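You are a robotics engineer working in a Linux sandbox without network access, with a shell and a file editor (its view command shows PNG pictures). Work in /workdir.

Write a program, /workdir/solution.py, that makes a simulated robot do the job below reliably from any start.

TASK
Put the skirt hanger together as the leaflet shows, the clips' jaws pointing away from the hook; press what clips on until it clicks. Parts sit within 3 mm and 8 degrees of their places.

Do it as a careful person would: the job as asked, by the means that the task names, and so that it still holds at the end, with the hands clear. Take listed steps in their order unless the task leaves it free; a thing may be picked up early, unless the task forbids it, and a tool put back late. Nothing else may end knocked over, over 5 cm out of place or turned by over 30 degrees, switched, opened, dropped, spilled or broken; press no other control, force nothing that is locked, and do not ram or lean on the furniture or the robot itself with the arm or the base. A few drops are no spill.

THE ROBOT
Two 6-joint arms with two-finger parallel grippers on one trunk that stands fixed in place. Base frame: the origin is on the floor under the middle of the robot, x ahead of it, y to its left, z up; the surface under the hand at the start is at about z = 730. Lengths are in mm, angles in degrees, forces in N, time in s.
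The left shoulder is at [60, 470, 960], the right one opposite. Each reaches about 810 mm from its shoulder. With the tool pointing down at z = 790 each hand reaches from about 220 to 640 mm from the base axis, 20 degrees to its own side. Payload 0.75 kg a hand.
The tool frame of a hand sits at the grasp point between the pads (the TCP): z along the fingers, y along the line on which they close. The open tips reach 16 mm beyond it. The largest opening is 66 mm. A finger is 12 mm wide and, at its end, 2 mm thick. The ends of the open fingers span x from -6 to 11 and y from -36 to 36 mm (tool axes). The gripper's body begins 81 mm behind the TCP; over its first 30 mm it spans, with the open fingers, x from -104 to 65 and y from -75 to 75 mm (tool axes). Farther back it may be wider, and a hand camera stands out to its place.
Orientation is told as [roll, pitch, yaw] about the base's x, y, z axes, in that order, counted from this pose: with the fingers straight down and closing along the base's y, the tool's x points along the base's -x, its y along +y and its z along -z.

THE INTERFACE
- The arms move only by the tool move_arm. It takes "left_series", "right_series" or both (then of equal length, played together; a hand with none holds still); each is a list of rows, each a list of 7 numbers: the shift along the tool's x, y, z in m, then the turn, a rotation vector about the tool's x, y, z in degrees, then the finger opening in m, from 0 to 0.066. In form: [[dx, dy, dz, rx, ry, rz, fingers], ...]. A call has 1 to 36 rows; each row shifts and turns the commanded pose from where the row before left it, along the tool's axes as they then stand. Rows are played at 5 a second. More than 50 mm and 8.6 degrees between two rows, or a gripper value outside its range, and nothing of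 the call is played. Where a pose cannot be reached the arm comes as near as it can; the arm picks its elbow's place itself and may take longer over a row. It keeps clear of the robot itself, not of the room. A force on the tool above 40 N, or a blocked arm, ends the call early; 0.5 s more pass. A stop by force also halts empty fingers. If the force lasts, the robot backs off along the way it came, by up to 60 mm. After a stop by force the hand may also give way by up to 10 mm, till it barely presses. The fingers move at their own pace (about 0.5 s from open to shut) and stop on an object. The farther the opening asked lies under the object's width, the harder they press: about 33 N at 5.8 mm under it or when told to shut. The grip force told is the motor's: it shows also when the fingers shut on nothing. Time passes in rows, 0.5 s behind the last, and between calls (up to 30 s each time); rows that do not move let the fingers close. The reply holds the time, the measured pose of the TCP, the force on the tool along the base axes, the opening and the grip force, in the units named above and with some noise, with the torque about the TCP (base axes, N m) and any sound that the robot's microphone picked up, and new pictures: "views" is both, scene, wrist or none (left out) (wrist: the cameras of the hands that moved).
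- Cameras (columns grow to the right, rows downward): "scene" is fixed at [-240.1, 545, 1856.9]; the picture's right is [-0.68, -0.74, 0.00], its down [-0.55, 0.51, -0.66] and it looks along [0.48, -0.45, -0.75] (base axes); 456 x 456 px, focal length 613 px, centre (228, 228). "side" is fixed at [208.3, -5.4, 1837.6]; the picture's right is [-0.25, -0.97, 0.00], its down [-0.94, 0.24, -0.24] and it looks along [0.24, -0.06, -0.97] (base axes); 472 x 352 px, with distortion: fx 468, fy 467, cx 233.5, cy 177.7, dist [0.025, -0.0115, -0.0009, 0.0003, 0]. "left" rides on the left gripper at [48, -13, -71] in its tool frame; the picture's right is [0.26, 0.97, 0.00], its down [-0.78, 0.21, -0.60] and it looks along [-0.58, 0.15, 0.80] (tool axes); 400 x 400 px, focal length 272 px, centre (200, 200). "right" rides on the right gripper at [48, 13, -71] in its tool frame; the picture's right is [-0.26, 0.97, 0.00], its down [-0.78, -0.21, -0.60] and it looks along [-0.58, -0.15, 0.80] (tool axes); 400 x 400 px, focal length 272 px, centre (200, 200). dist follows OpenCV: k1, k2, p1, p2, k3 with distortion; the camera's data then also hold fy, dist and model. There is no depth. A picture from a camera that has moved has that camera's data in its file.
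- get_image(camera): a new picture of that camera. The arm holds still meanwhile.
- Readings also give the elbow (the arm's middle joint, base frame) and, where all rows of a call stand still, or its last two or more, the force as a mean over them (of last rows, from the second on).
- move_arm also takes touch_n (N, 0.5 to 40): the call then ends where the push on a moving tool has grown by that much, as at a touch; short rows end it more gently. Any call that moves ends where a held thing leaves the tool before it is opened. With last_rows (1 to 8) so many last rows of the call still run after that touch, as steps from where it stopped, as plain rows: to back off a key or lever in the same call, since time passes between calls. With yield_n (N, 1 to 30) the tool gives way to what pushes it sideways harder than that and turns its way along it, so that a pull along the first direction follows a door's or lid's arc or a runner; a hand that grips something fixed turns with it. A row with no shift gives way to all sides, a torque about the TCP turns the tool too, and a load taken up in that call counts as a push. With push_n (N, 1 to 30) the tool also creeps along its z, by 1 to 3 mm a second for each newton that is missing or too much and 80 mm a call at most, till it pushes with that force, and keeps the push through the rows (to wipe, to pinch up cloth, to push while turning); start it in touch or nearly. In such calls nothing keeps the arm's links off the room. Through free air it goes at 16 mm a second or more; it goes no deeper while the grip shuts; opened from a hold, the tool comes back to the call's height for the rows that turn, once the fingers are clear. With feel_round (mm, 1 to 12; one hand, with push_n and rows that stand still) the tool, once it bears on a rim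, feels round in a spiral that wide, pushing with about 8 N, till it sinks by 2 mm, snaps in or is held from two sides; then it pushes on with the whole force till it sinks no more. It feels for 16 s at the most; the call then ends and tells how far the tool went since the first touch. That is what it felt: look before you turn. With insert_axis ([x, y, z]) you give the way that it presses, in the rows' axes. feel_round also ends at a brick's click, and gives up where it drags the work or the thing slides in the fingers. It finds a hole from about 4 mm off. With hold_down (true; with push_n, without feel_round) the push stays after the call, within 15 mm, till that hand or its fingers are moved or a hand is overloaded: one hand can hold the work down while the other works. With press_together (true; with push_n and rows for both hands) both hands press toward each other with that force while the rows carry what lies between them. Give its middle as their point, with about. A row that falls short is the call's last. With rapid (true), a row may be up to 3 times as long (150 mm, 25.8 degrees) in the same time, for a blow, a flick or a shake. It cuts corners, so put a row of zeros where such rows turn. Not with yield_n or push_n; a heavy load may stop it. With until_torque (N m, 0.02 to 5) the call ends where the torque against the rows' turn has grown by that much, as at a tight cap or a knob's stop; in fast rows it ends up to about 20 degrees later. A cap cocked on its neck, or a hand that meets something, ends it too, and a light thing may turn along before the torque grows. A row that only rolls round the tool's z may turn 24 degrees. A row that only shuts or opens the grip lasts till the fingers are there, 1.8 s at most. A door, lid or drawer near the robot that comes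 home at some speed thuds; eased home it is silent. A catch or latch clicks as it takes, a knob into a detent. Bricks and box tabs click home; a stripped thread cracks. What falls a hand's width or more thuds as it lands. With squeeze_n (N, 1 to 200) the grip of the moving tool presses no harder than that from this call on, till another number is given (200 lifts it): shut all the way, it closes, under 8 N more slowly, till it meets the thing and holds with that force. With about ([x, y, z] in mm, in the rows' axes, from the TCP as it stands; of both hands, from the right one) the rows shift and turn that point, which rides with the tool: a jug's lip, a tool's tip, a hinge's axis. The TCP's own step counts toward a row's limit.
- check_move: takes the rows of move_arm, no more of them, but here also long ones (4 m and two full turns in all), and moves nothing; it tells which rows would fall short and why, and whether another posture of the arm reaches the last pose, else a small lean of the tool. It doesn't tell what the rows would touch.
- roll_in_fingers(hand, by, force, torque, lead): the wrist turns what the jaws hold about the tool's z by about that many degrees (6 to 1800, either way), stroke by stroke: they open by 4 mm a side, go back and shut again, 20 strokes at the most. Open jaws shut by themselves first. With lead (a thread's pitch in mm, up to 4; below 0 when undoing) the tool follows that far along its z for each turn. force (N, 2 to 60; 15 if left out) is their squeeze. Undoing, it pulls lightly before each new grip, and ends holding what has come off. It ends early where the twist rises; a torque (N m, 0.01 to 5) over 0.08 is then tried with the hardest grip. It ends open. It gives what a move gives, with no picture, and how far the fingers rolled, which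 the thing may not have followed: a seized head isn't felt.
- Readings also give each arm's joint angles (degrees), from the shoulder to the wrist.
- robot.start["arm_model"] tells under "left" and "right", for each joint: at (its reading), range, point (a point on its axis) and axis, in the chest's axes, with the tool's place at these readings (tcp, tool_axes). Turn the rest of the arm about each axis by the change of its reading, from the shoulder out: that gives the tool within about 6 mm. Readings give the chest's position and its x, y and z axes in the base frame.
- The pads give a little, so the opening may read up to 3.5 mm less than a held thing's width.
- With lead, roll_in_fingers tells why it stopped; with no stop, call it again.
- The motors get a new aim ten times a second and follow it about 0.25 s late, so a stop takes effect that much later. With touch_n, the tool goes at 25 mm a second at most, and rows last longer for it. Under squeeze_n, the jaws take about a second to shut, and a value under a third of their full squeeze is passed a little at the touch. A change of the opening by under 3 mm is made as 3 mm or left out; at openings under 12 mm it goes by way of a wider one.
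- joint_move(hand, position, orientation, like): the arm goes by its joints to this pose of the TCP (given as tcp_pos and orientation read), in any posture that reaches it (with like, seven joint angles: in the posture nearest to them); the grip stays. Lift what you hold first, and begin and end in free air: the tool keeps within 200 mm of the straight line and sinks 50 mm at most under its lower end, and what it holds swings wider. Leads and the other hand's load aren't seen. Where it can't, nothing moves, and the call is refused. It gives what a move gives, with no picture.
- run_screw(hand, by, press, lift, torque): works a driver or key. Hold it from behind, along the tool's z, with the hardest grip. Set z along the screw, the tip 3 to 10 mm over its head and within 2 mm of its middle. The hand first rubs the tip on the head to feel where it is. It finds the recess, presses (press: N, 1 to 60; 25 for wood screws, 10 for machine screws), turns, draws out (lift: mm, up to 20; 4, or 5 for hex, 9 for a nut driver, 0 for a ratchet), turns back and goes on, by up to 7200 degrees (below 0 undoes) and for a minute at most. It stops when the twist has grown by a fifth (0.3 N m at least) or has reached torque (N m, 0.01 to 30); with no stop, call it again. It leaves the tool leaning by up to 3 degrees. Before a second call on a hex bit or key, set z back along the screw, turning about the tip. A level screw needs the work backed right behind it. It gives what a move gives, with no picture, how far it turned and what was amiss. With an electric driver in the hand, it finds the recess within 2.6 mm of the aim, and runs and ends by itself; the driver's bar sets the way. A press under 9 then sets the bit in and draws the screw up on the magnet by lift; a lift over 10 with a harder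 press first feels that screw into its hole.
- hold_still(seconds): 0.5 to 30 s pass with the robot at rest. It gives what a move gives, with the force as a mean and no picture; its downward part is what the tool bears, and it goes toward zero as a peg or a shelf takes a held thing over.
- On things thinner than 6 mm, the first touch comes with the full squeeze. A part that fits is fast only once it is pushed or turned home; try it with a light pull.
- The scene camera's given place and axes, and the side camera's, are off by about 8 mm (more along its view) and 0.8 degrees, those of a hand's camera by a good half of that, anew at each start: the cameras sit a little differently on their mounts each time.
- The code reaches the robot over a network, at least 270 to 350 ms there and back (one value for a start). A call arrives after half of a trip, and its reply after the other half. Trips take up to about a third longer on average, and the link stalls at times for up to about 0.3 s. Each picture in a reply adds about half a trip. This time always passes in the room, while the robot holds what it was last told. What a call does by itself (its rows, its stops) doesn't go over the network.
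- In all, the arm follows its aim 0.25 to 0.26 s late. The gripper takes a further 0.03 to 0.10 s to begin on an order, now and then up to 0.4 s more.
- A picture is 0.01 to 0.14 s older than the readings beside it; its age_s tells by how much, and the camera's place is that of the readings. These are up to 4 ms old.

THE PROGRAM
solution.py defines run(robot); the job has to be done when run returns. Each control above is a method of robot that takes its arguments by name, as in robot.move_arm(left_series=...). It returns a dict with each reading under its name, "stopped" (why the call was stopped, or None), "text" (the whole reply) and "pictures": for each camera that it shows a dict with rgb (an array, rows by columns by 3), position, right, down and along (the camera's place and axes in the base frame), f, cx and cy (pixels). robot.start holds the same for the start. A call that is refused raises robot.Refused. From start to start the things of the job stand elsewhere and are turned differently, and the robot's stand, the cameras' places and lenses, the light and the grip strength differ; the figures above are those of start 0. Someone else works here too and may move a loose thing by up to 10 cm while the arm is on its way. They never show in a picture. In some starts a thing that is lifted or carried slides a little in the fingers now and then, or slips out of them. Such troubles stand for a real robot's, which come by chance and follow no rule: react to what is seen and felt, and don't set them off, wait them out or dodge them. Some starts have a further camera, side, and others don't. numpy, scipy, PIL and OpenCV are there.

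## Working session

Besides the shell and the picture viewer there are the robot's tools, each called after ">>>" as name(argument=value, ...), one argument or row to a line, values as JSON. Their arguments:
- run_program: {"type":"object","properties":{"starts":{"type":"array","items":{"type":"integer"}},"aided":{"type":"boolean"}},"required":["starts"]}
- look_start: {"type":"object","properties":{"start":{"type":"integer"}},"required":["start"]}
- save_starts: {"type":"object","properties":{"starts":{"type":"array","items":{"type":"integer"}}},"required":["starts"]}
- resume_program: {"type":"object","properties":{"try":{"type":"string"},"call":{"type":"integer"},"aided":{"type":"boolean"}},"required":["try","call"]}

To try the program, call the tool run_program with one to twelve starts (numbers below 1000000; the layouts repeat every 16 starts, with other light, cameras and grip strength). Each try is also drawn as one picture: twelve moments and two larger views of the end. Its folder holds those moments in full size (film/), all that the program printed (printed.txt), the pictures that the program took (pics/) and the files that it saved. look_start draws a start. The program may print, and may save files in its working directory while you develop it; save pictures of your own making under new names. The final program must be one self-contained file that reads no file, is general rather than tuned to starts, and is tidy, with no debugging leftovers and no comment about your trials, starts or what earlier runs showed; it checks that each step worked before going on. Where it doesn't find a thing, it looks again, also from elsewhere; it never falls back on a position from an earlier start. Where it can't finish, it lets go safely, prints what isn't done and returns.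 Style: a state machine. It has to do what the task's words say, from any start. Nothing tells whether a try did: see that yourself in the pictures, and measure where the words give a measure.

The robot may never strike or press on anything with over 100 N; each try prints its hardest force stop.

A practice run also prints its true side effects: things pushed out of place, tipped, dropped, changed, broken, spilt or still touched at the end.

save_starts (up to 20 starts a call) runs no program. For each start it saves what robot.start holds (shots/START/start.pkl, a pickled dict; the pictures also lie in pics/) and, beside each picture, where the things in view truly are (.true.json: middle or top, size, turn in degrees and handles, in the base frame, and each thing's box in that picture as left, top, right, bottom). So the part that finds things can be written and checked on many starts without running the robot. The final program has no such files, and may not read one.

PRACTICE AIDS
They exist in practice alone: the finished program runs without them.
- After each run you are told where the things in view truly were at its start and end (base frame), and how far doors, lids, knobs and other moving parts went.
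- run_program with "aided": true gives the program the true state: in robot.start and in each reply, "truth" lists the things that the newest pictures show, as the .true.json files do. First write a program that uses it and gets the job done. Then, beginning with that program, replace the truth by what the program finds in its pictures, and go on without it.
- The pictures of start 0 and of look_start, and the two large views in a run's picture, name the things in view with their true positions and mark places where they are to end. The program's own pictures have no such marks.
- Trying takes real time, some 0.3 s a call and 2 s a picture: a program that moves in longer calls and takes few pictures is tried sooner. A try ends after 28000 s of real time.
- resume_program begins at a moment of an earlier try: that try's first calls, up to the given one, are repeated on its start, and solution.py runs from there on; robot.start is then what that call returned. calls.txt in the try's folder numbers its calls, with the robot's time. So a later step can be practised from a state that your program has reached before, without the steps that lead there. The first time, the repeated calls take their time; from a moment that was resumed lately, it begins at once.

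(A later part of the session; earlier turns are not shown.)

```bash
cd /workdir; cat src/a_geom.py src/b_shapes.py src/c_parts.py
```

```text
"""Put the skirt hanger together as its leaflet shows.

Lengths are in mm, angles in degrees; a pose is a 4 x 4 matrix in the base frame.
"""
from collections import namedtuple
from contextlib import suppress
from itertools import product

import cv2
import numpy as np

# ---------------------------------------------------------------------------- geometry

UP = np.array([0.0, 0.0, 1.0])
HAND_DOWN = np.diag([-1.0, 1.0, -1.0])


def unit(v):
    return v / np.maximum(np.linalg.norm(v, axis=-1, keepdims=True), 1e-12)


def ramp(x, low, high):
    """0 at low, 1 at high, constant beyond them."""
    return np.clip((x - low) / (high - low), 0, 1)


def wrap(angle, period=360):
    return (angle + period / 2) % period - period / 2


def rot(vector):
    """The rotation matrix of a rotation vector."""
    return cv2.Rodrigues(np.radians(np.asarray(vector, float)))[0]


def rotvec(R):
    """The rotation vector of a rotation matrix."""
    axis = np.array([R[2, 1] - R[1, 2], R[0, 2] - R[2, 0], R[1, 0] - R[0, 1]]) / 2
    sine, cosine = np.linalg.norm(axis), (np.trace(R) - 1) / 2
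    if cosine < -0.999:
        return np.degrees(cv2.Rodrigues(np.ascontiguousarray(R))[0].ravel())
    return np.degrees(np.arctan2(sine, cosine)) * unit(axis)


def pose(place=(0, 0, 0), R=np.eye(3)):
    T = np.eye(4)
    T[:3, :3], T[:3, 3] = R, place
    return T


def flat(x, y, z, yaw=0.0):
    return pose((x, y, z), rot((0, 0, yaw)))


def twist(six):
    return pose(six[:3], rot(six[3:]))


def untwist(T):
    return np.r_[T[:3, 3], rotvec(T[:3, :3])]


def inv(T):
    return pose(-T[:3, :3].T @ T[:3, 3], T[:3, :3].T)


def act(T, points):
    return np.asarray(points, float) @ T[:3, :3].T + T[:3, 3]


def raised(T, height):
    return pose((0, 0, height)) @ T


def yaw_of(T):
    return np.degrees(np.arctan2(T[1, 0] - T[0, 1], T[0, 0] + T[1, 1]))


def tilt_of(T):
    return np.degrees(np.arccos(np.clip(T[2, 2], -1, 1)))


def levelled(T, z):
    return flat(T[0, 3], T[1, 3], z, yaw_of(T))


def apart(A, B):
    """The distance of two poses as seen from above."""
    return np.linalg.norm(A[:2, 3] - B[:2, 3])


def hand(yaw, lean=0.0):
    """Tool axes with the fingers down, turned by yaw; lean swings the tips away from the camera."""
    return rot((0, 0, yaw)) @ rot((0, -lean, 0)) @ HAND_DOWN


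# ---------------------------------------------------------------------------- shapes

WOOD, STEEL, PIN, BROWN, PINK, LABEL, YELLOW, DARK, RIB, HOLE, FINGER, GREEN = range(12)


def rectangle(x0, x1, y0, y1):
    return np.array([(x0, y0), (x1, y0), (x1, y1), (x0, y1)], float)


def arc(x, y, radius, count, start=0, stop=360):
    a = np.radians(np.linspace(start, stop, count, endpoint=stop - start != 360))
    radius = radius * 2 / (1 + np.cos((a[1] - a[0]) / 2))
    return np.c_[x + radius * np.cos(a), y + radius * np.sin(a)]


class Shape:
    """A rigid thing: points on its edges, which are sought in pictures, and convex blocks, which hide."""

    def __init__(self, step=2.0):
        self.step, self.rows, self.blocks = step, [], []

    def edge(self, a, b, face1, face2, stuff, radius=0.0, crisp=False):
        """An edge between two faces; a crisp one shows even where both faces do."""
        a, b = np.asarray(a, float), np.asarray(b, float)
        length = np.linalg.norm(b - a)
        count = max(1, round(length / self.step))
        for f in (np.arange(count) + 0.5) / count:
            self.rows.append([*(a + f * (b - a)), *((b - a) / length), *face1, *face2,
                              radius, crisp, stuff, length / count])

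    def wall(self, line, z0, z1, stuff, radius=0.0, crisp=False, closed=True, rim_only=False):
        """An upright wall along a line that has the material on its left."""
        ahead = unit(np.roll(line, -1, 0) - line)
        if not closed:
            ahead[-1] = ahead[-2]
        out = np.c_[ahead[:, 1], -ahead[:, 0], np.zeros(len(line))]
        before = np.roll(out, 1, 0)
        core = np.c_[line, np.zeros(len(line))] - radius * (out + before) / (1.001 + (out * before).sum(1))[:, None]
        low, high = UP * (z0 + radius), UP * (z1 - radius)
        for i in range(len(line) if closed else len(line) - 1):
            a, b = core[i], core[(i + 1) % len(line)]
            self.edge(a + high, b + high, UP, out[i], stuff, radius, crisp or rim_only)
            if not rim_only:
                self.edge(a + low, b + low, -UP, out[i], stuff, radius)
                if closed or i:
                    self.edge(a + low, a + high, before[i], out[i], stuff, radius)

    def block(self, outline, z0, z1, stuff):
        ahead = unit(np.roll(outline, -1, 0) - outline)
        out = np.c_[ahead[:, 1], -ahead[:, 0], np.zeros(len(outline))]
        corners = np.array([(x, y, z) for x, y in outline for z in (z0, z1)])
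        self.blocks.append((np.vstack([out, UP, -UP]), np.r_[(out[:, :2] * outline).sum(1), z1, -z0], stuff, corners))

    def prism(self, outline, z0, z1, stuff, **style):
        self.wall(outline, z0, z1, stuff, **style)
        self.block(outline, z0, z1, stuff)

    def hole(self, x, y, radius, z):
        self.wall(arc(x, y, radius, 20)[::-1], 0, z, HOLE, rim_only=True)

    def add(self, other, T):
        """Take in another shape at the pose T."""
        rows = np.array(other.rows, float)
        rows[:, :12] = (rows[:, :12].reshape(-1, 3) @ T[:3, :3].T).reshape(-1, 12)
        rows[:, :3] += T[:3, 3]
        self.rows += rows.tolist()
        for normals, offsets, stuff, corners in other.blocks:
            normals = normals @ T[:3, :3].T
            self.blocks.append((normals, offsets + normals @ T[:3, 3], stuff, act(T, corners)))
        return self.done()

    def done(self):
        rows = np.array(self.rows, float)
        self.points, self.along, self.face1, self.face2 = (rows[:, i:i + 3] for i in (0, 3, 6, 9))
        self.radius, self.crisp, self.length = rows[:, 12], rows[:, 13] > 0, rows[:, 15]
        self.stuff = rows[:, 14].astype(int)
        return self

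    def contour(self, eye):
        """Edge points as seen from eye, their outward sense, and which are outline and which crease."""
        sight = unit(eye - self.points)
        shows1, shows2 = (self.face1 * sight).sum(1) > 0, (self.face2 * sight).sum(1) > 0
        outline, crease = shows1 != shows2, shows1 & shows2 & self.crisp
        both = self.face1 + self.face2
        out = unit(np.cross(self.along, sight))
        out *= np.sign((out * np.where(outline[:, None], both, self.face2 - self.face1)).sum(1) + 1e-9)[:, None]
        points = self.points + self.radius[:, None] * np.where(outline[:, None], out, unit(both))
        return points, out, outline, crease

    def hides(self, eye, points, backed_by=None):
        """Which points lie behind a block, or in front of a block of the stuff backed_by."""
        hidden = np.zeros(len(points), bool)
        rays = points - eye
        reach = 1 - 1 / np.linalg.norm(rays, axis=1)
        for normals, offsets, stuff, _ in self.blocks:
            slope = normals @ rays.T
            t = (offsets - normals @ eye)[:, None] / np.where(np.abs(slope) < 1e-9, 1e-9, slope)
            enter, leave = np.where(slope < 0, t, -1e9).max(0), np.where(slope >= 0, t, 1e9).min(0)
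            limit = reach if backed_by is None else np.where(backed_by == stuff, 9, reach)
            hidden |= (enter < leave) & (leave > 0) & (enter < limit)
        return hidden


# Each part's origin is the middle of its underside. The frame's +y points to the hook.
TABLE, TRAY = 730.0, 735.0
LEG_X, RAIL_Y, BAR_YS, CLIP_X, HOOK_PIN_X = 135.0, 86.0, (36.0, -24.0, -84.0), 75.0, 16.0


def frame_shape():
    s = Shape(2.5)
    s.prism(rectangle(-146, 146, 73.5, 98.5), 0, 7.8, WOOD, radius=1)
    for k in (-1, 1):
        s.prism(rectangle(k * LEG_X - 8.8, k * LEG_X + 8.8, -97.8, 74.5), 0, 7.6, WOOD, radius=1)
        for x, y, top in [(LEG_X, y, 20.7) for y in BAR_YS] + [(LEG_X, RAIL_Y, 15.6), (HOOK_PIN_X, RAIL_Y, 21.2)]:
            s.prism(arc(k * x, y, 2.9, 12), 7.8, top - 1.6, PIN)
            s.wall(arc(k * x, y, 1.9, 10), 0, top, STEEL, rim_only=True)
    return s.done()


def bar_shape():
    s = Shape()
    s.prism(rectangle(-144, 144, -5.9, 5.9), 0, 5.4, STEEL, rim_only=True)
    for k in (-1, 1):
        s.edge((k * 144, -5.9, 0), (k * 144, 5.9, 0), -UP, (k, 0, 0), STEEL)
    for k in (-1, 1):
        s.hole(k * LEG_X, 0, 3.5, 5.4)
        for x in (60.3, 89.7):
            s.prism(rectangle(k * x - 1.4, k * x + 1.4, -5.9, 5.9), 5.4, 8.2, RIB)
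    return s.done()


def strip_shape():
    s = Shape()
    s.prism(rectangle(-9, 9, -74, 74), 0, 8.8, BROWN, crisp=True)
    for y in (-60, 0, 60):
        s.hole(0, y, 3.25, 8.8)
    return s.done()


def clip_shape():
    """A wedge with the jaws at its thin end (-y) and the slot for the bar under its thick end."""
    profile = np.array([(-22.6, 0), (4.1, 0), (4.1, 10.1), (16.9, 10.1), (16.9, 0), (24.4, 0), (24.4, 18.7),
                        (17, 18.6), (-22.6, 11), (-5, 10.1), (24.4, 10.1), (4.1, 16.1), (-5, 14.4)])
    body, spring = Shape(1.5), Shape(1.5)
    body.wall(profile[:9], -11.8, 11.8, PINK, radius=0.7)
    for corners in ([0, 1, 11, 8], [4, 5, 6, 7], [9, 10, 6, 7, 12]):
        body.block(profile[corners], -11.8, 11.8, PINK)
    spring.wall(rectangle(-3.05, 3.05, -13.5, 12.6), 0, 0, LABEL, rim_only=True)
    return Shape().add(body, pose(R=np.eye(3)[[2, 0, 1]])).add(spring, twist((0, 0, 15.6, 10.5, 0, 0)))


def hook_shape():
    s = Shape(1.5)
    s.prism(rectangle(-26.9, 26.9, -53.8, -32.1), 0, 7, DARK, crisp=True)
    s.prism(rectangle(-4.8, 4.8, -33, 5), 0.5, 7.5, DARK, crisp=True)
    for k in (-1, 1):
        s.hole(k * HOOK_PIN_X, -43, 3.7, 7)
    outer, inner = arc(0.4, 28.3, 27.2, 30, -75, 195), arc(0.4, 28.3, 18.9, 30, -75, 195)
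    s.wall(outer, 0.5, 7.5, DARK, crisp=True, closed=False)
    s.wall(inner[::-1], 0.5, 7.5, DARK, crisp=True, closed=False)
    for i in range(0, 27, 3):
        s.block(np.array([inner[i], outer[i], outer[i + 3], inner[i + 3]]), 0.5, 7.5, DARK)
    return s.done()


def plate_shape():
    s = Shape(1.5)
    s.prism(rectangle(-35.9, 35.9, -11.9, 11.9), 0, 8.6, BROWN, crisp=True)
    for k in (-1, 1):
        s.hole(k * HOOK_PIN_X, 0, 3.35, 8.6)
    return s.done()


def marker_shape():
    s = Shape(1.2)
    s.prism(rectangle(-12.7, 12.7, -10.7, 10.7), 11, 15.9, YELLOW, crisp=True)
    s.prism(rectangle(-12.7, -5.9, -10.7, 10.7), 0, 11.5, YELLOW)
    s.prism(rectangle(5.9, 12.7, -10.7, 10.7), 0, 11.5, YELLOW)
    return s.done()


def cap_shape():
    s = Shape(1.2)
    s.prism(arc(0, 0, 8.9, 40), 0, 12.8, DARK, radius=1)
    return s.done()


def finger_shape(opening):
    """The outline of both fingers in the tool frame."""
    s = Shape()
    for k in (-1, 1):
        def at(x, y, z):
            return x, k * (y + opening / 2), z
        inward, near = np.array([0, -k, 0.0]), np.array([1.0, 0, 0])
        s.edge(at(0.5, 0, 15.7), at(7.2, 0, 15.7), inward, inward, FINGER, crisp=True)
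        s.edge(at(-2.1, 0.27, 13), at(-17.6, 4.55, -30), inward, inward, FINGER, crisp=True)
        s.edge(at(9.4, 3.6, 12.1), at(15.86, 17.7, -20), near, near, FINGER, crisp=True)
    s.done()
    s.contour = lambda eye: (s.points, s.face1, s.crisp, ~s.crisp)
    return s


FINGER_PIECES = ([(-1.1, 0, 15.7), (8.7, 0, 15.7), (8.7, 2.1, 15.7), (-1.1, 2.1, 15.7), (-28, 7.4, -59),
                  (16, 17, -20), (16, 3, -21), (18, 26, -37)],
                 [(-18, 6, -30), (19, 5, -25), (12, 28, -28), (30, 6, -52), (27, 58, -64), (-24, 7, -67),
                  (-20, 60, -65)])
SHAPES = {"frame": frame_shape(), "bar": bar_shape(), "strip": strip_shape(), "clip": clip_shape(),
          "hook": hook_shape(), "plate": plate_shape(), "marker": marker_shape(), "cap": cap_shape()}
```

```bash
cd /workdir; cat src/d_vision.py
```

```text
# ---------------------------------------------------------------------------- vision

Fit = namedtuple("Fit", "pose seen share information")


def tones(rgb, white):
    """Red against green, green against blue and brightness, all as logarithms against the table's."""
    t = np.log(rgb + 6) - white
    return t[..., 0] - t[..., 1], t[..., 1] - t[..., 2], t.mean(-1)


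def table_white(rgb):
    """The table's colour: the bright, nearly grey part of a picture of it."""
    t = np.log(cv2.GaussianBlur(rgb[:230].astype(np.float32), (0, 0), 1) + 6)
    a, b, light = t[..., 0] - t[..., 1], t[..., 1] - t[..., 2], t.mean(-1)
    grey = (np.abs(a - 0.06) < 0.12) & (np.abs(b - 0.11) < 0.16) & (light > np.percentile(light, 30))
    return np.median(t[grey] if grey.sum() > 2000 else t.reshape(-1, 3), axis=0)


def likeness(tone, stuff):
    """How much colours look like a stuff, from 0 to 1."""
    a, b, light = tone
    grey = ramp(np.abs(a), 0.2, 0.1) * ramp(b, 0.24, 0.12)
    if stuff == WOOD:
        return ramp(b + 0.5 * a, 0.14, 0.28) * ramp(a, 0.0, 0.08) * ramp(b, 0.8, 0.65)
    if stuff == BROWN:
        return ramp(a - 0.6 * b, 0.02, 0.1) * ramp(a, 0.05, 0.13) * ramp(b, -0.08, -0.01)
    if stuff == PINK:
        return ramp(a - b, 0.15, 0.4) * ramp(b, 0.08, 0.0)
    if stuff == YELLOW:
        return ramp(b, 0.45, 0.7)
    if stuff == GREEN:
        return ramp(a, -0.1, -0.2)
    if stuff == DARK:
        return grey * ramp(light, -0.15, -0.45)
    return grey


def contrast(inner, outer, stuff):
    """How much a change from the inner to the outer colour looks like the outline of a stuff."""
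    darker = outer[2] - inner[2]
    change = np.sqrt(darker ** 2 + 4 * (inner[0] - outer[0]) ** 2 + 4 * (inner[1] - outer[1]) ** 2)
    if stuff == STEEL:
        return ramp(change, 0.04, 0.3) * (0.3 + 0.7 * likeness(inner, STEEL))
    if stuff == HOLE:
        return np.maximum(ramp(-darker, 0.1, 0.5), 0.6 * ramp(change, 0.05, 0.4))
    if stuff in (RIB, FINGER):
        return ramp(darker, 0.15, 0.6)
    if stuff == PIN:
        return np.maximum(ramp(outer[0] + outer[1] - inner[0] - inner[1], 0.05, 0.2), ramp(darker, 0.3, 0.8))
    if stuff == LABEL:
        return np.clip(likeness(outer, PINK) - likeness(inner, PINK), 0, 1)
    gate = np.clip(likeness(inner, stuff) - likeness(outer, stuff), 0, 1)
    if stuff in (DARK, BROWN):
        gate = np.maximum(gate, 0.7 * ramp(darker, 0.15, 0.6) * ramp(inner[2], -0.2, -0.6))
    return gate


class View:
    """A hand camera's picture, with the camera's pose as the calibrated arm gives it."""

    def __init__(self, picture, camera, white):
        self.rgb = cv2.GaussianBlur(picture["rgb"].astype(np.float32), (0, 0), 0.6)
        self.f, self.centre = picture["f"], np.array([picture["cx"], picture["cy"]]) - 0.5
        self.camera, self.white = camera, white
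        self.size = np.array(self.rgb.shape[1::-1])
        self.blind = np.zeros(self.rgb.shape[:2], np.uint8)

    def pixels(self, points):
        """Where points, given in the camera's frame, lie in the picture."""
        return points[..., :2] / np.maximum(points[..., 2:], 1) * self.f + self.centre

    def mask_fingers(self, tool, opening):
        for k, piece in product((-1, 1), FINGER_PIECES):
            corners = (np.array(piece) + (0, opening / 2, 0)) * (1, k, 1)
            uv = self.pixels(act(inv(self.camera) @ tool, corners))
            cv2.fillConvexPoly(self.blind, cv2.convexHull(np.clip(uv, -2e4, 2e4).astype(np.int32)), 1)
        self.blind = cv2.dilate(self.blind, cv2.getStructuringElement(cv2.MORPH_ELLIPSE, (9, 9)))

    def sample(self, image, uv, border=cv2.BORDER_REPLICATE):
        uv = uv.astype(np.float32)
        return cv2.remap(image, uv[..., 0], uv[..., 1], cv2.INTER_LINEAR, borderMode=border)

    def shows(self, points):
        """Which points, given in the camera's frame, lie in the picture and clear of the fingers."""
        uv = self.pixels(points)
        inside = (points[..., 2] > 20) & (uv > 2).all(-1) & (uv < self.size - 3).all(-1)
        u, v = np.moveaxis(np.clip(uv, 0, self.size - 1).round().astype(int), -1, 0)
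        return inside & (self.blind[v, u] == 0)

    def visible(self, shape, T, others):
        """The shape's edge points that should show, with their normals in the picture and their weights."""
        M = inv(self.camera) @ T
        eye = inv(M)[:3, 3]
        points, out, outline, crease = shape.contour(eye)
        i = np.flatnonzero((outline | crease) & self.shows(act(M, points)))
        pixel = act(M, points[i])[:, 2:] / self.f
        beside = out[i] * pixel * 2.5
        lost = shape.hides(eye, points[i] + unit(eye - points[i]) * (1 + shape.radius[i, None]))
        lost |= outline[i] & shape.hides(eye, points[i] + beside, np.where(shape.crisp[i], -1, shape.stuff[i]))
        for other, where in others:
            A = inv(where) @ T
            for side in (beside, -beside):
                lost |= other.hides(act(A, eye), act(A, points[i] + side))
        i = i[~lost]
        uv = self.pixels(act(M, points[i]))
        run = (self.pixels(act(M, points[i] + 0.1 * shape.along[i])) - uv) * 10
        normal = unit(run)[:, ::-1] * (1, -1)
        normal *= np.sign((normal * (self.pixels(act(M, points[i] + 0.1 * out[i])) - uv)).sum(1))[:, None]
        weight = np.minimum(np.linalg.norm(run, axis=1) * shape.length[i] / 3, 1.5)
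        return i, uv, normal, weight, crease[i]

    def profiles(self, uv, normal, stuff, crease, span):
        """Along each normal: offsets, how much each looks like the edge, and the edge's exact offset."""
        offsets = np.arange(-span - 3, span + 3.01, 0.5)
        grid = uv[:, None] + normal[:, None] * offsets[None, :, None]
        run = normal[:, None, ::-1] * (1, -1)
        rgb = sum(self.sample(self.rgb, grid + k * run) for k in (-1, 0, 1)) / 3
        tone = np.array(tones(rgb, self.white))
        inner, outer = np.roll(tone, 4, 2), np.roll(tone, -4, 2)
        gate = np.zeros(rgb.shape[:2])
        for s in np.unique(stuff):
            gate[stuff == s] = contrast(inner[:, stuff == s], outer[:, stuff == s], s)
        fold = crease & np.isin(stuff, (BROWN, DARK, YELLOW))
        fall = inner[2, fold] - outer[2, fold]
        gate[fold] = np.maximum(ramp(fall, 0.05, 0.4), 0.4 * ramp(-fall, 0.05, 0.4))
        slope = np.linalg.norm(np.roll(rgb, -1, 1) - np.roll(rgb, 1, 1), axis=-1)
        before, after = np.roll(slope, 1, 1), np.roll(slope, -1, 1)
        free = (self.sample(self.blind, grid) == 0) & (grid > 0).all(-1) & (grid < self.size - 1).all(-1)
        score = gate * slope / (slope + 6) * ((slope >= before) & (slope > after) & free & (np.abs(offsets) <= span))
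        exact = offsets + 0.25 * (before - after) / np.minimum(before - 2 * slope + after, -1e-6)
        return offsets, score, exact

    def motion(self, points, normal, pivot):
        """Pixels that edge points (camera frame) move along their normals per mm and degree about the pivot."""
        P = inv(self.camera) @ pivot
        g = np.c_[normal, -(normal * points[:, :2]).sum(1) / points[:, 2]] * self.f / points[:, 2:]
        return np.c_[g @ P[:3, :3], np.radians(np.cross(points - P[:3, 3], g)) @ P[:3, :3]]

    def search(self, J, weight, offsets, score, sigma, x):
        """The twist that lays the most edge points on edges, by ever finer random search."""
        random = np.random.default_rng(0)
        rows = np.arange(len(J))[::max(1, len(J) // 250)]
        J, weight, score = J[rows], weight[rows], score[rows].astype(np.float32)
        reach = np.sqrt(((J * sigma) ** 2).sum(1)).mean()
        tries = random.normal(size=(2500, 6)) * sigma * 1.3
        tries[0] = 0
        for spread in (0.35, 0.2, 0.1, 0.05, 0.025):
            width = max(0.8, reach * spread)
            blurred = cv2.GaussianBlur(score, (0, 0), sigmaX=2 * width, sigmaY=0.01) * 5 * width
            index = np.clip(((tries @ J.T - offsets[0]) * 2).round().astype(int), 0, len(offsets) - 1)
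            merit = np.minimum(blurred, 1)[np.arange(len(J)), index] @ weight / weight.sum()
            merit -= 0.008 * (((tries + x) / sigma) ** 2).sum(1)
            best = tries[np.argsort(-merit)[:25]]
            mixed = best[random.integers(25, size=(3, 1000))]
            tries = np.vstack([best, mixed[0] + 0.5 * (mixed[1] - mixed[2])
                               + random.normal(size=(1000, 6)) * sigma * spread * random.random((1000, 1))])
        return best[0]

    def fit(self, shape, guess, sigma, pivot=None, others=()):
        """The shape's pose. The guess is off by about sigma (3 shifts, 3 turns) in the axes of the pivot."""
        sigma = np.asarray(sigma, float)
        pivot = pose(guess[:3, 3]) if pivot is None else pivot
        T, information = guess, np.zeros((6, 6))
        for span in (None, 5, 3, 2):
            i, uv, normal, weight, crease = self.visible(shape, T, others)
            if weight.sum() < 6:
                return Fit(T, weight.sum(), 0.0, information)

            def state():
                M = inv(self.camera) @ T
                points = act(M, shape.contour(inv(M)[:3, 3])[0][i])
                return (((self.pixels(points) - uv) * normal).sum(1), self.motion(points, normal, pivot),
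                        untwist(inv(pivot) @ T @ inv(guess) @ pivot))

            if span is None:
                _, J, x = state()
                reach = np.clip(round(3 * np.percentile(np.sqrt(((J * sigma) ** 2).sum(1)), 80)), 4, 60)
                offsets, score, _ = self.profiles(uv, normal, shape.stuff[i], crease, reach)
                T = pivot @ twist(self.search(J, weight, offsets, score, sigma, x)) @ inv(pivot) @ T
                continue
            offsets, score, exact = self.profiles(uv, normal, shape.stuff[i], crease, span)
            pick = (np.arange(len(i)), (score * np.exp(-0.5 * (offsets / (0.6 * span)) ** 2)).argmax(1))
            found, trust = exact[pick], ramp(score[pick], 0.05, 0.4)
            for scale in (span / 2.5, span / 4, span / 5):
                moved, J, x = state()
                miss = moved - found
                w = weight * trust / (1 + (miss / scale) ** 2) ** 2 / 0.6 ** 2
                information = J.T @ (J * w[:, None])
                step = np.linalg.solve(information + np.diag(sigma ** -2), -J.T @ (w * miss) - x / sigma ** 2)
                T = pivot @ twist(step) @ inv(pivot) @ T
        share = weight @ (trust * ramp(np.abs(state()[0] - found), 1.5, 0.7)) / weight.sum()
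        return Fit(T, weight.sum(), share, information)


class Plan:
    """A map of the table from above, made of views."""
    CELL = 2.0
    X, Y = np.meshgrid(np.arange(150, 760, CELL), np.arange(-760, 560, CELL))

    def __init__(self, views):
        self.views = views

    def layer(self, stuff, z):
        """For each cell at height z: 1 if it looks like the stuff, -1 if not, 0 if no view shows it."""
        total, weights = np.zeros(self.X.shape), np.full(self.X.shape, 1e-4)
        for view in self.views:
            points = act(inv(view.camera), np.dstack([self.X, self.Y, np.full(self.X.shape, z)]))
            steep = (view.camera[2, 3] - z) / np.linalg.norm(points, axis=-1)
            weight = view.shows(points) * steep ** 8 * (steep > 0.5)
            like = likeness(tones(view.rgb, view.white), stuff).astype(np.float32)
            total += weight * (2 * view.sample(like, view.pixels(points)) - 1)
            weights += weight
        return (total / weights).astype(np.float32)

    def spot(self, shape, stuff, z, top, period=360, count=1, area=True):
        """The best flat poses of a shape lying at height z, each with a score of at most 1."""
        layer = self.layer(stuff, z + top)
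        blocks = [corners[:, :2] for _, _, made_of, corners in shape.blocks if made_of == stuff]
        half = int(max(np.linalg.norm(b, axis=1).max() for b in blocks) / self.CELL) + 9
        padded = np.pad(layer, half)
        best, turn = np.full(layer.shape, -9.0), np.zeros(layer.shape)
        for yaw in np.arange(0, period, min(10, 200 / half)):
            body = np.zeros((2 * half + 1,) * 2, np.uint8)
            for b in blocks:
                corners = b @ rot((0, 0, yaw))[:2, :2].T / self.CELL + half
                cv2.fillConvexPoly(body, cv2.convexHull((corners * 16).round().astype(np.int32)), 1, shift=4)
            gap = cv2.distanceTransform(1 - body, cv2.DIST_L2, 3)
            around = (gap > 2) & (gap < 6.5)
            stencil = (body / body.sum() - around / around.sum()) / 2
            score = cv2.matchTemplate(padded, stencil.astype(np.float32), cv2.TM_CCORR)
            turn[score > best], best = yaw, np.maximum(best, score)
        found, best = [], np.where(area, best, -9)
        for _ in range(count):
            cell = np.unravel_index(best.argmax(), best.shape)
            T = flat(self.X[cell], self.Y[cell], z, turn[cell])
            found.append((best[cell], T))
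            local = np.abs(act(inv(T), np.dstack([self.X, self.Y, 0 * self.X]))[..., :2])
            best[(local < np.abs(np.vstack(blocks)).max(0) + 9).all(-1)] = -9
        return found
```

```bash
cd /workdir; cat src/e_arm.py
```

```text
# ---------------------------------------------------------------------------- arms

JOINTS = [0, 1, 3, 4, 5, 6]
OPEN = 66.0
CLEAR = TABLE + 75
TRUNK_FRONT = 188.0
HAND_HULL = np.array([(65, 0, -90), (12, 77, -90), (12, -77, -90), (-14, 77, -90), (-14, -77, -90), (-36, 0, -90),
                      (0, 45, 0), (0, -45, 0)])
TIP = np.array([3.8, 0.0, 15.7])


def pinch(point, yaw, lean=0.0):
    """The tool's pose that brings the middle of the fingers' ends to a point."""
    return pose(point, hand(yaw, lean)) @ pose(-TIP)


def euler(angles):
    return rot((0, 0, angles[2])) @ rot((0, angles[1], 0)) @ rot((angles[0], 0, 0)) @ HAND_DOWN


def euler_of(R):
    R = R @ HAND_DOWN
    return [float(a) for a in np.degrees([np.arctan2(R[2, 1], R[2, 2]), -np.arcsin(R[2, 0]),
                                          np.arctan2(R[1, 0], R[0, 0])])]


class Chain:
    """An arm's kinematics as its motors read it."""

    def __init__(self, model, chest):
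        self.at, self.limits = np.array(model["at"])[JOINTS], np.array(model["range"])[JOINTS]
        self.points = act(chest, np.array(model["point"])[JOINTS])
        self.axes = unit(np.array(model["axis"])[JOINTS]) @ chest[:3, :3].T
        u, _, v = np.linalg.svd(np.array(model["tool_axes"]).T)
        self.tool = chest @ pose(model["tcp"], u @ v)

    def forward(self, q, jacobian=False):
        """The tool's pose, and how it shifts (mm) and turns (degrees) per degree of each joint."""
        R, t, points, axes = np.eye(3), np.zeros(3), [], []
        for point, axis, angle in zip(self.points, self.axes, q - self.at):
            points.append(R @ point + t)
            axes.append(R @ axis)
            turn = rot(axes[-1] * angle)
            R, t = turn @ R, turn @ (t - points[-1]) + points[-1]
        T = pose(t, R) @ self.tool
        if not jacobian:
            return T
        return T, np.vstack([np.radians(np.cross(axes, T[:3, 3] - points)).T, np.transpose(axes)])

    def inverse(self, goal, q):
        """Joint angles near q that give the goal, or None."""
        scale = np.array([1, 1, 1, 3.5, 3.5, 3.5])
        for _ in range(25):
            T, J = self.forward(q, True)
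            miss = np.r_[goal[:3, 3] - T[:3, 3], rotvec(goal[:3, :3] @ T[:3, :3].T)] * scale
            if np.linalg.norm(miss) < 0.02:
                return q
            J = J * scale[:, None]
            step = np.linalg.solve(J.T @ J + 0.003 * np.eye(6), J.T @ miss)
            q = q + step * min(1, 25 / np.abs(step).max())
        return None

    def solve(self, goal):
        """Joint angles for the goal with the elbow up and the wrist unflipped, or None."""
        wrist = act(goal, (0, 0, -200)) - self.points[1]
        distance, across = np.linalg.norm(wrist), np.linalg.norm(wrist[:2])
        if not 230 < distance < 592:
            return None
        bend = np.degrees(np.arccos(distance / 606))
        slope = np.degrees(np.arctan2(wrist[2], across))
        bearing = np.degrees(np.arctan2(wrist[1], wrist[0]))
        q = np.array([bearing * self.axes[0, 2], 78.7 - slope - bend, 11.3 + 2 * bend, 0, 90 + slope - bend, 0])
        rest = rotvec(self.forward(q)[:3, :3].T @ goal[:3, :3])[2]
        q[5] = rest * np.sign(self.axes[5] @ self.tool[:3, 2])
        q = self.inverse(goal, q)
        if q is not None:
            q[5] = wrap(q[5])
        return q

    def margin(self, q):
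        """Degrees to the nearest joint limit, to a straight elbow or to a straight wrist."""
        return min((q - self.limits[:, 0]).min(), (self.limits[:, 1] - q).min(), q[2] - 33, q[4] - 8)


class Setback(Exception):
    """A move was stopped, or is out of reach."""


class Arm:
    """An arm that is commanded in true poses: it makes up for its readings' errors and for its joints' friction."""
    SLACK = np.array([0.35, 0.6, 0.45, 0.2, 0.15, 0.25])
    SAG = np.array([0.0, 0.7, 0.3, 0.0, 0.05, 0.0])
    GRAIN = np.array([0.04, 0.06, 0.08, 0.2, 0.2, 0.2])
    STIFFNESS = np.array([0.75, 4.0, 3.4, 0.18, 0.65, 0.18])  # N m per degree

    def __init__(self, robot, name):
        self.robot, self.name, start = robot, name, robot.start
        self.side = 1 if name == "left" else -1
        self.chain = Chain(start["arm_model"][name], pose(start["chest position"], np.array(start["chest axes"]).T))
        self.error = np.zeros(13)
        self.drawn_mount = pose((48, -12.7 * self.side, -71.1),
                                rot((-31.18, -24.0, 72.42) if name == "left" else (-25.7, -33.39, 100.81)))
        self.mount, self.mount_fits = self.drawn_mount, []
        self.white = table_white(start["pictures"][name]["rgb"])
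        self.opening, self.laden, self.heard = OPEN, False, ""
        self.sag, self.slack = self.SAG, self.SLACK
        self.read(start)
        self.command = self.q

    def read(self, reply):
        self.reply = reply
        self.measured = pose(reply[self.name + "_tcp_pos"], euler(reply[self.name + "_orientation"]))
        q = np.array(reply[self.name + "_joint angles"])[JOINTS]
        exact = self.chain.inverse(self.measured, q)
        self.q = q if exact is None else exact
        self.width = reply[self.name + "_grip_width"]
        self.force = np.array(reply[self.name + "_ft_force"])
        self.heard += str(reply.get("heard", ""))

    def true_pose(self, q, error=None):
        error = self.error if error is None else error
        return pose(error[6:9]) @ self.chain.forward(q + error[:6])

    def camera_pose(self, q, error=None):
        error = self.error if error is None else error
        slide = unit(self.mount[:3, 3] - TIP) * error[12]
        return self.true_pose(q, error) @ pose(slide, rot(error[9:12])) @ self.mount

    @property
    def tool(self):
        return self.true_pose(self.q)

    def joints(self, goal, near=None, margin=1.5):
        """The readings at which the tool truly has the goal pose, or None if it is out of reach."""
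        goal = pose(-self.error[6:9]) @ goal
        q = self.chain.solve(goal) if near is None else self.chain.inverse(goal, near + self.error[:6])
        if q is None or self.chain.margin(q - self.error[:6]) < margin:
            return None
        hull = act(self.chain.forward(q - self.error[:6]), HAND_HULL)
        if (hull[hull[:, 2] < 930, 0] < TRUNK_FRONT).any():
            return None
        return q - self.error[:6]

    def line(self, begin, goal, step=35.0, level=False):
        """Joint angles along a straight line, one set a row, or None. If level, what is held does not tilt on the way."""
        end = self.joints(goal)
        if end is None:
            return None
        origin = self.true_pose(begin)
        turn = np.abs(end - begin)[[0, 3, 4, 5]].sum()
        count = int(max(np.linalg.norm((goal - origin)[:3, 3]) / step, turn / 7.5)) + 1
        parts = np.arange(1, count + 1) / count
        axes = [self.true_pose(begin + f * (end - begin))[:3, :3] for f in parts]
        if level:
            swing = sum(yaw_of(b @ a.T) for a, b in zip([origin[:3, :3]] + axes, axes))
            swing += wrap(yaw_of(goal @ inv(origin)) - swing)
            rest = rotvec(origin[:3, :3].T @ rot(-UP * swing) @ goal[:3, :3])
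            axes = [rot(UP * swing * f) @ origin[:3, :3] @ rot(rest * f) for f in parts]
        line = [begin]
        for f, R in zip(parts, axes):
            near = line[-1] if level else begin + f * (end - begin)
            q = self.joints(pose(origin[:3, 3] + f * (goal - origin)[:3, 3], R), near, 0)
            strays = q is None or np.abs(q - near).max() > 20
            if strays and level:
                return None
            line.append(near if strays else q)
        return line[1:]

    def aims(self, path):
        """The commands that make the joints follow a path despite their friction, and each joint's last sense."""
        aims, q, aim, sense = [], self.q, self.command, np.zeros(6)
        for goal in path:
            moves = np.abs(goal - q) > self.GRAIN
            sense = np.where(moves, np.sign(goal - q), sense)
            aim = np.where(sense == 0, aim, goal - self.sag + sense * self.slack)
            q = np.where(moves, goal, q)
            aims.append(aim)
        return aims, sense

    def play(self, aims, rest=1, look=False, **options):
        """Send joint commands as rows, and then rest rows that stand still."""
        rows, reached, q = [], [], self.command
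        for aim in list(aims) + [None] * rest:
            aim = q if aim is None else aim
            row = untwist(inv(self.chain.forward(q)) @ self.chain.forward(aim))
            parts = int(max(np.linalg.norm(row[:3]) / 45, np.linalg.norm(row[3:]) / 8)) + 1
            for f in np.arange(1, parts + 1) / parts:
                reached.append(q + f * (aim - q))
            q = aim
        for a, b in zip([self.command] + reached, reached):
            row = untwist(inv(self.chain.forward(a)) @ self.chain.forward(b))
            rows.append([*(row[:3] / 1000).tolist(), *row[3:].tolist(), self.opening / 1000])
        for first in range(0, len(rows), 36):
            last = min(first + 36, len(rows))
            if look and last == len(rows):
                options["views"] = "wrist"
            self.read(self.robot.move_arm(**{self.name + "_series": rows[first:last]}, **options))
            self.command = reached[last - 1]
            if self.reply["stopped"] or any("out of reach" in key for key in self.reply):
                self.resume()
                raise Setback

    def resume(self):
        """Command the arm to where it is, so that its command is known."""
        aim = self.q - self.sag
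        T = self.chain.forward(aim)
        self.read(self.robot.joint_move(hand=self.name, position=T[:3, 3].tolist(), orientation=euler_of(T[:3, :3]),
                                        like=np.insert(aim, 2, 0).tolist()))
        self.command = aim

    def go(self, *goals, step=35.0, free=True, **options):
        """Go through the goals. In free air, what the joints fall short by tells how they sag and rub."""
        path = [self.q]
        for goal in goals:
            line = self.line(path[-1], goal, step, self.laden)
            if line is None:
                raise Setback
            path += line
        aims, sense = self.aims(path[1:])
        self.play(aims, **options)
        if free:
            miss = np.clip(self.q - path[-1], -1, 1) * np.abs(sense)
            self.sag = self.sag + 0.5 * miss
            self.slack = np.clip(self.slack - 0.3 * sense * miss, 0.3 * self.SLACK, 2.5 * self.SLACK)

    def is_at(self, goal, within):
        return np.linalg.norm((self.tool - goal)[:3, 3] * (1, 1, 0.8)) < within

    def settle(self, goal, within):
        """Go to a goal in free air, and again while the hand has come to rest too far off it."""
        for _ in range(3):
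            self.go(goal, step=8)
            if self.is_at(goal, within):
                break

    def descend(self, goal, height):
        """Come down to the goal from so high above it."""
        for _ in range(3):
            self.settle(raised(goal, height), 1.5)
            self.go(goal, step=6, free=False)
            if self.is_at(goal, 2):
                break
        if self.tool[2, 3] > goal[2, 3] + 3:
            raise Setback

    def lift(self, height, **options):
        self.go(raised(self.tool, height), step=6, free=False, **options)

    def bear_down(self, force):
        """Press straight down by so many newtons more, or less."""
        lever = np.degrees(self.chain.forward(self.q, True)[1][2]) / 1000
        steps = int(abs(force) / 3) + 1
        self.play([self.command - lever * force / self.STIFFNESS * (k + 1) / steps for k in range(steps)], 2)

    def grip(self, opening, **options):
        self.opening = float(np.clip(opening, 0, OPEN))
        self.play([], rest=3, **options)

    def travel(self, goal, **options):
        """Go to the goal by a way that stays above everything on the table."""
        if goal is None:
            raise Setback
        here = self.tool
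        stops = [raised(T, CLEAR - T[2, 3]) for T in (here, goal) if T[2, 3] < CLEAR - 5]
        self.go(*(stops if apart(here, goal) > 15 else []), goal, **options)

    def park(self):
        """Make way for the other arm."""
        goal = pose((300, 380 * self.side, 930), hand(-20 * self.side))
        if self.laden:
            goal = pose((400, 400 * self.side, CLEAR + 20), self.tool[:3, :3])
        if apart(self.tool, goal) > 25:
            self.travel(goal)

    def over(self, point, yaw, height, lean=0.0):
        """A pose in reach that points the fingers at a place from some way off, as upright as may be."""
        across = unit(np.cross(point - self.chain.points[1], UP))
        for tilt in (0, 10, 20, 30, -10, 40):
            R = rot(across * tilt) @ hand(yaw, lean)
            T = pose(point - R[:, 2] * height, R)
            if self.joints(T) is not None and self.joints(raised(T, max(0, CLEAR - T[2, 3]))) is not None:
                return T
        return None

    def bearing(self, point):
        """The yaw at which the hand is not twisted when it is over a point."""
        return np.degrees(np.arctan2(*(point - self.chain.points[1])[1::-1]))

    def look(self):
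        self.play([], look=True)

    def picture(self):
        if self.name not in self.reply.get("pictures", {}):
            self.look()
        return self.reply["pictures"][self.name]

    def view(self):
        """What the hand's camera sees now."""
        view = View(self.picture(), self.camera_pose(self.q), self.white)
        view.mask_fingers(self.tool, self.width)
        return view

    def find_mount(self):
        """Find how the camera sits on the hand, from the open fingers in its picture."""
        view = View(self.picture(), np.eye(4), self.white)
        fit = view.fit(finger_shape(self.width), inv(self.drawn_mount), (3.2, 3.2, 6, 0.35, 0.35, 0.35), np.eye(4))
        if fit.share > 0.75:
            self.mount_fits.append(untwist(fit.pose @ self.drawn_mount))
            self.mount = self.drawn_mount @ inv(twist(np.median(self.mount_fits, axis=0)))
```

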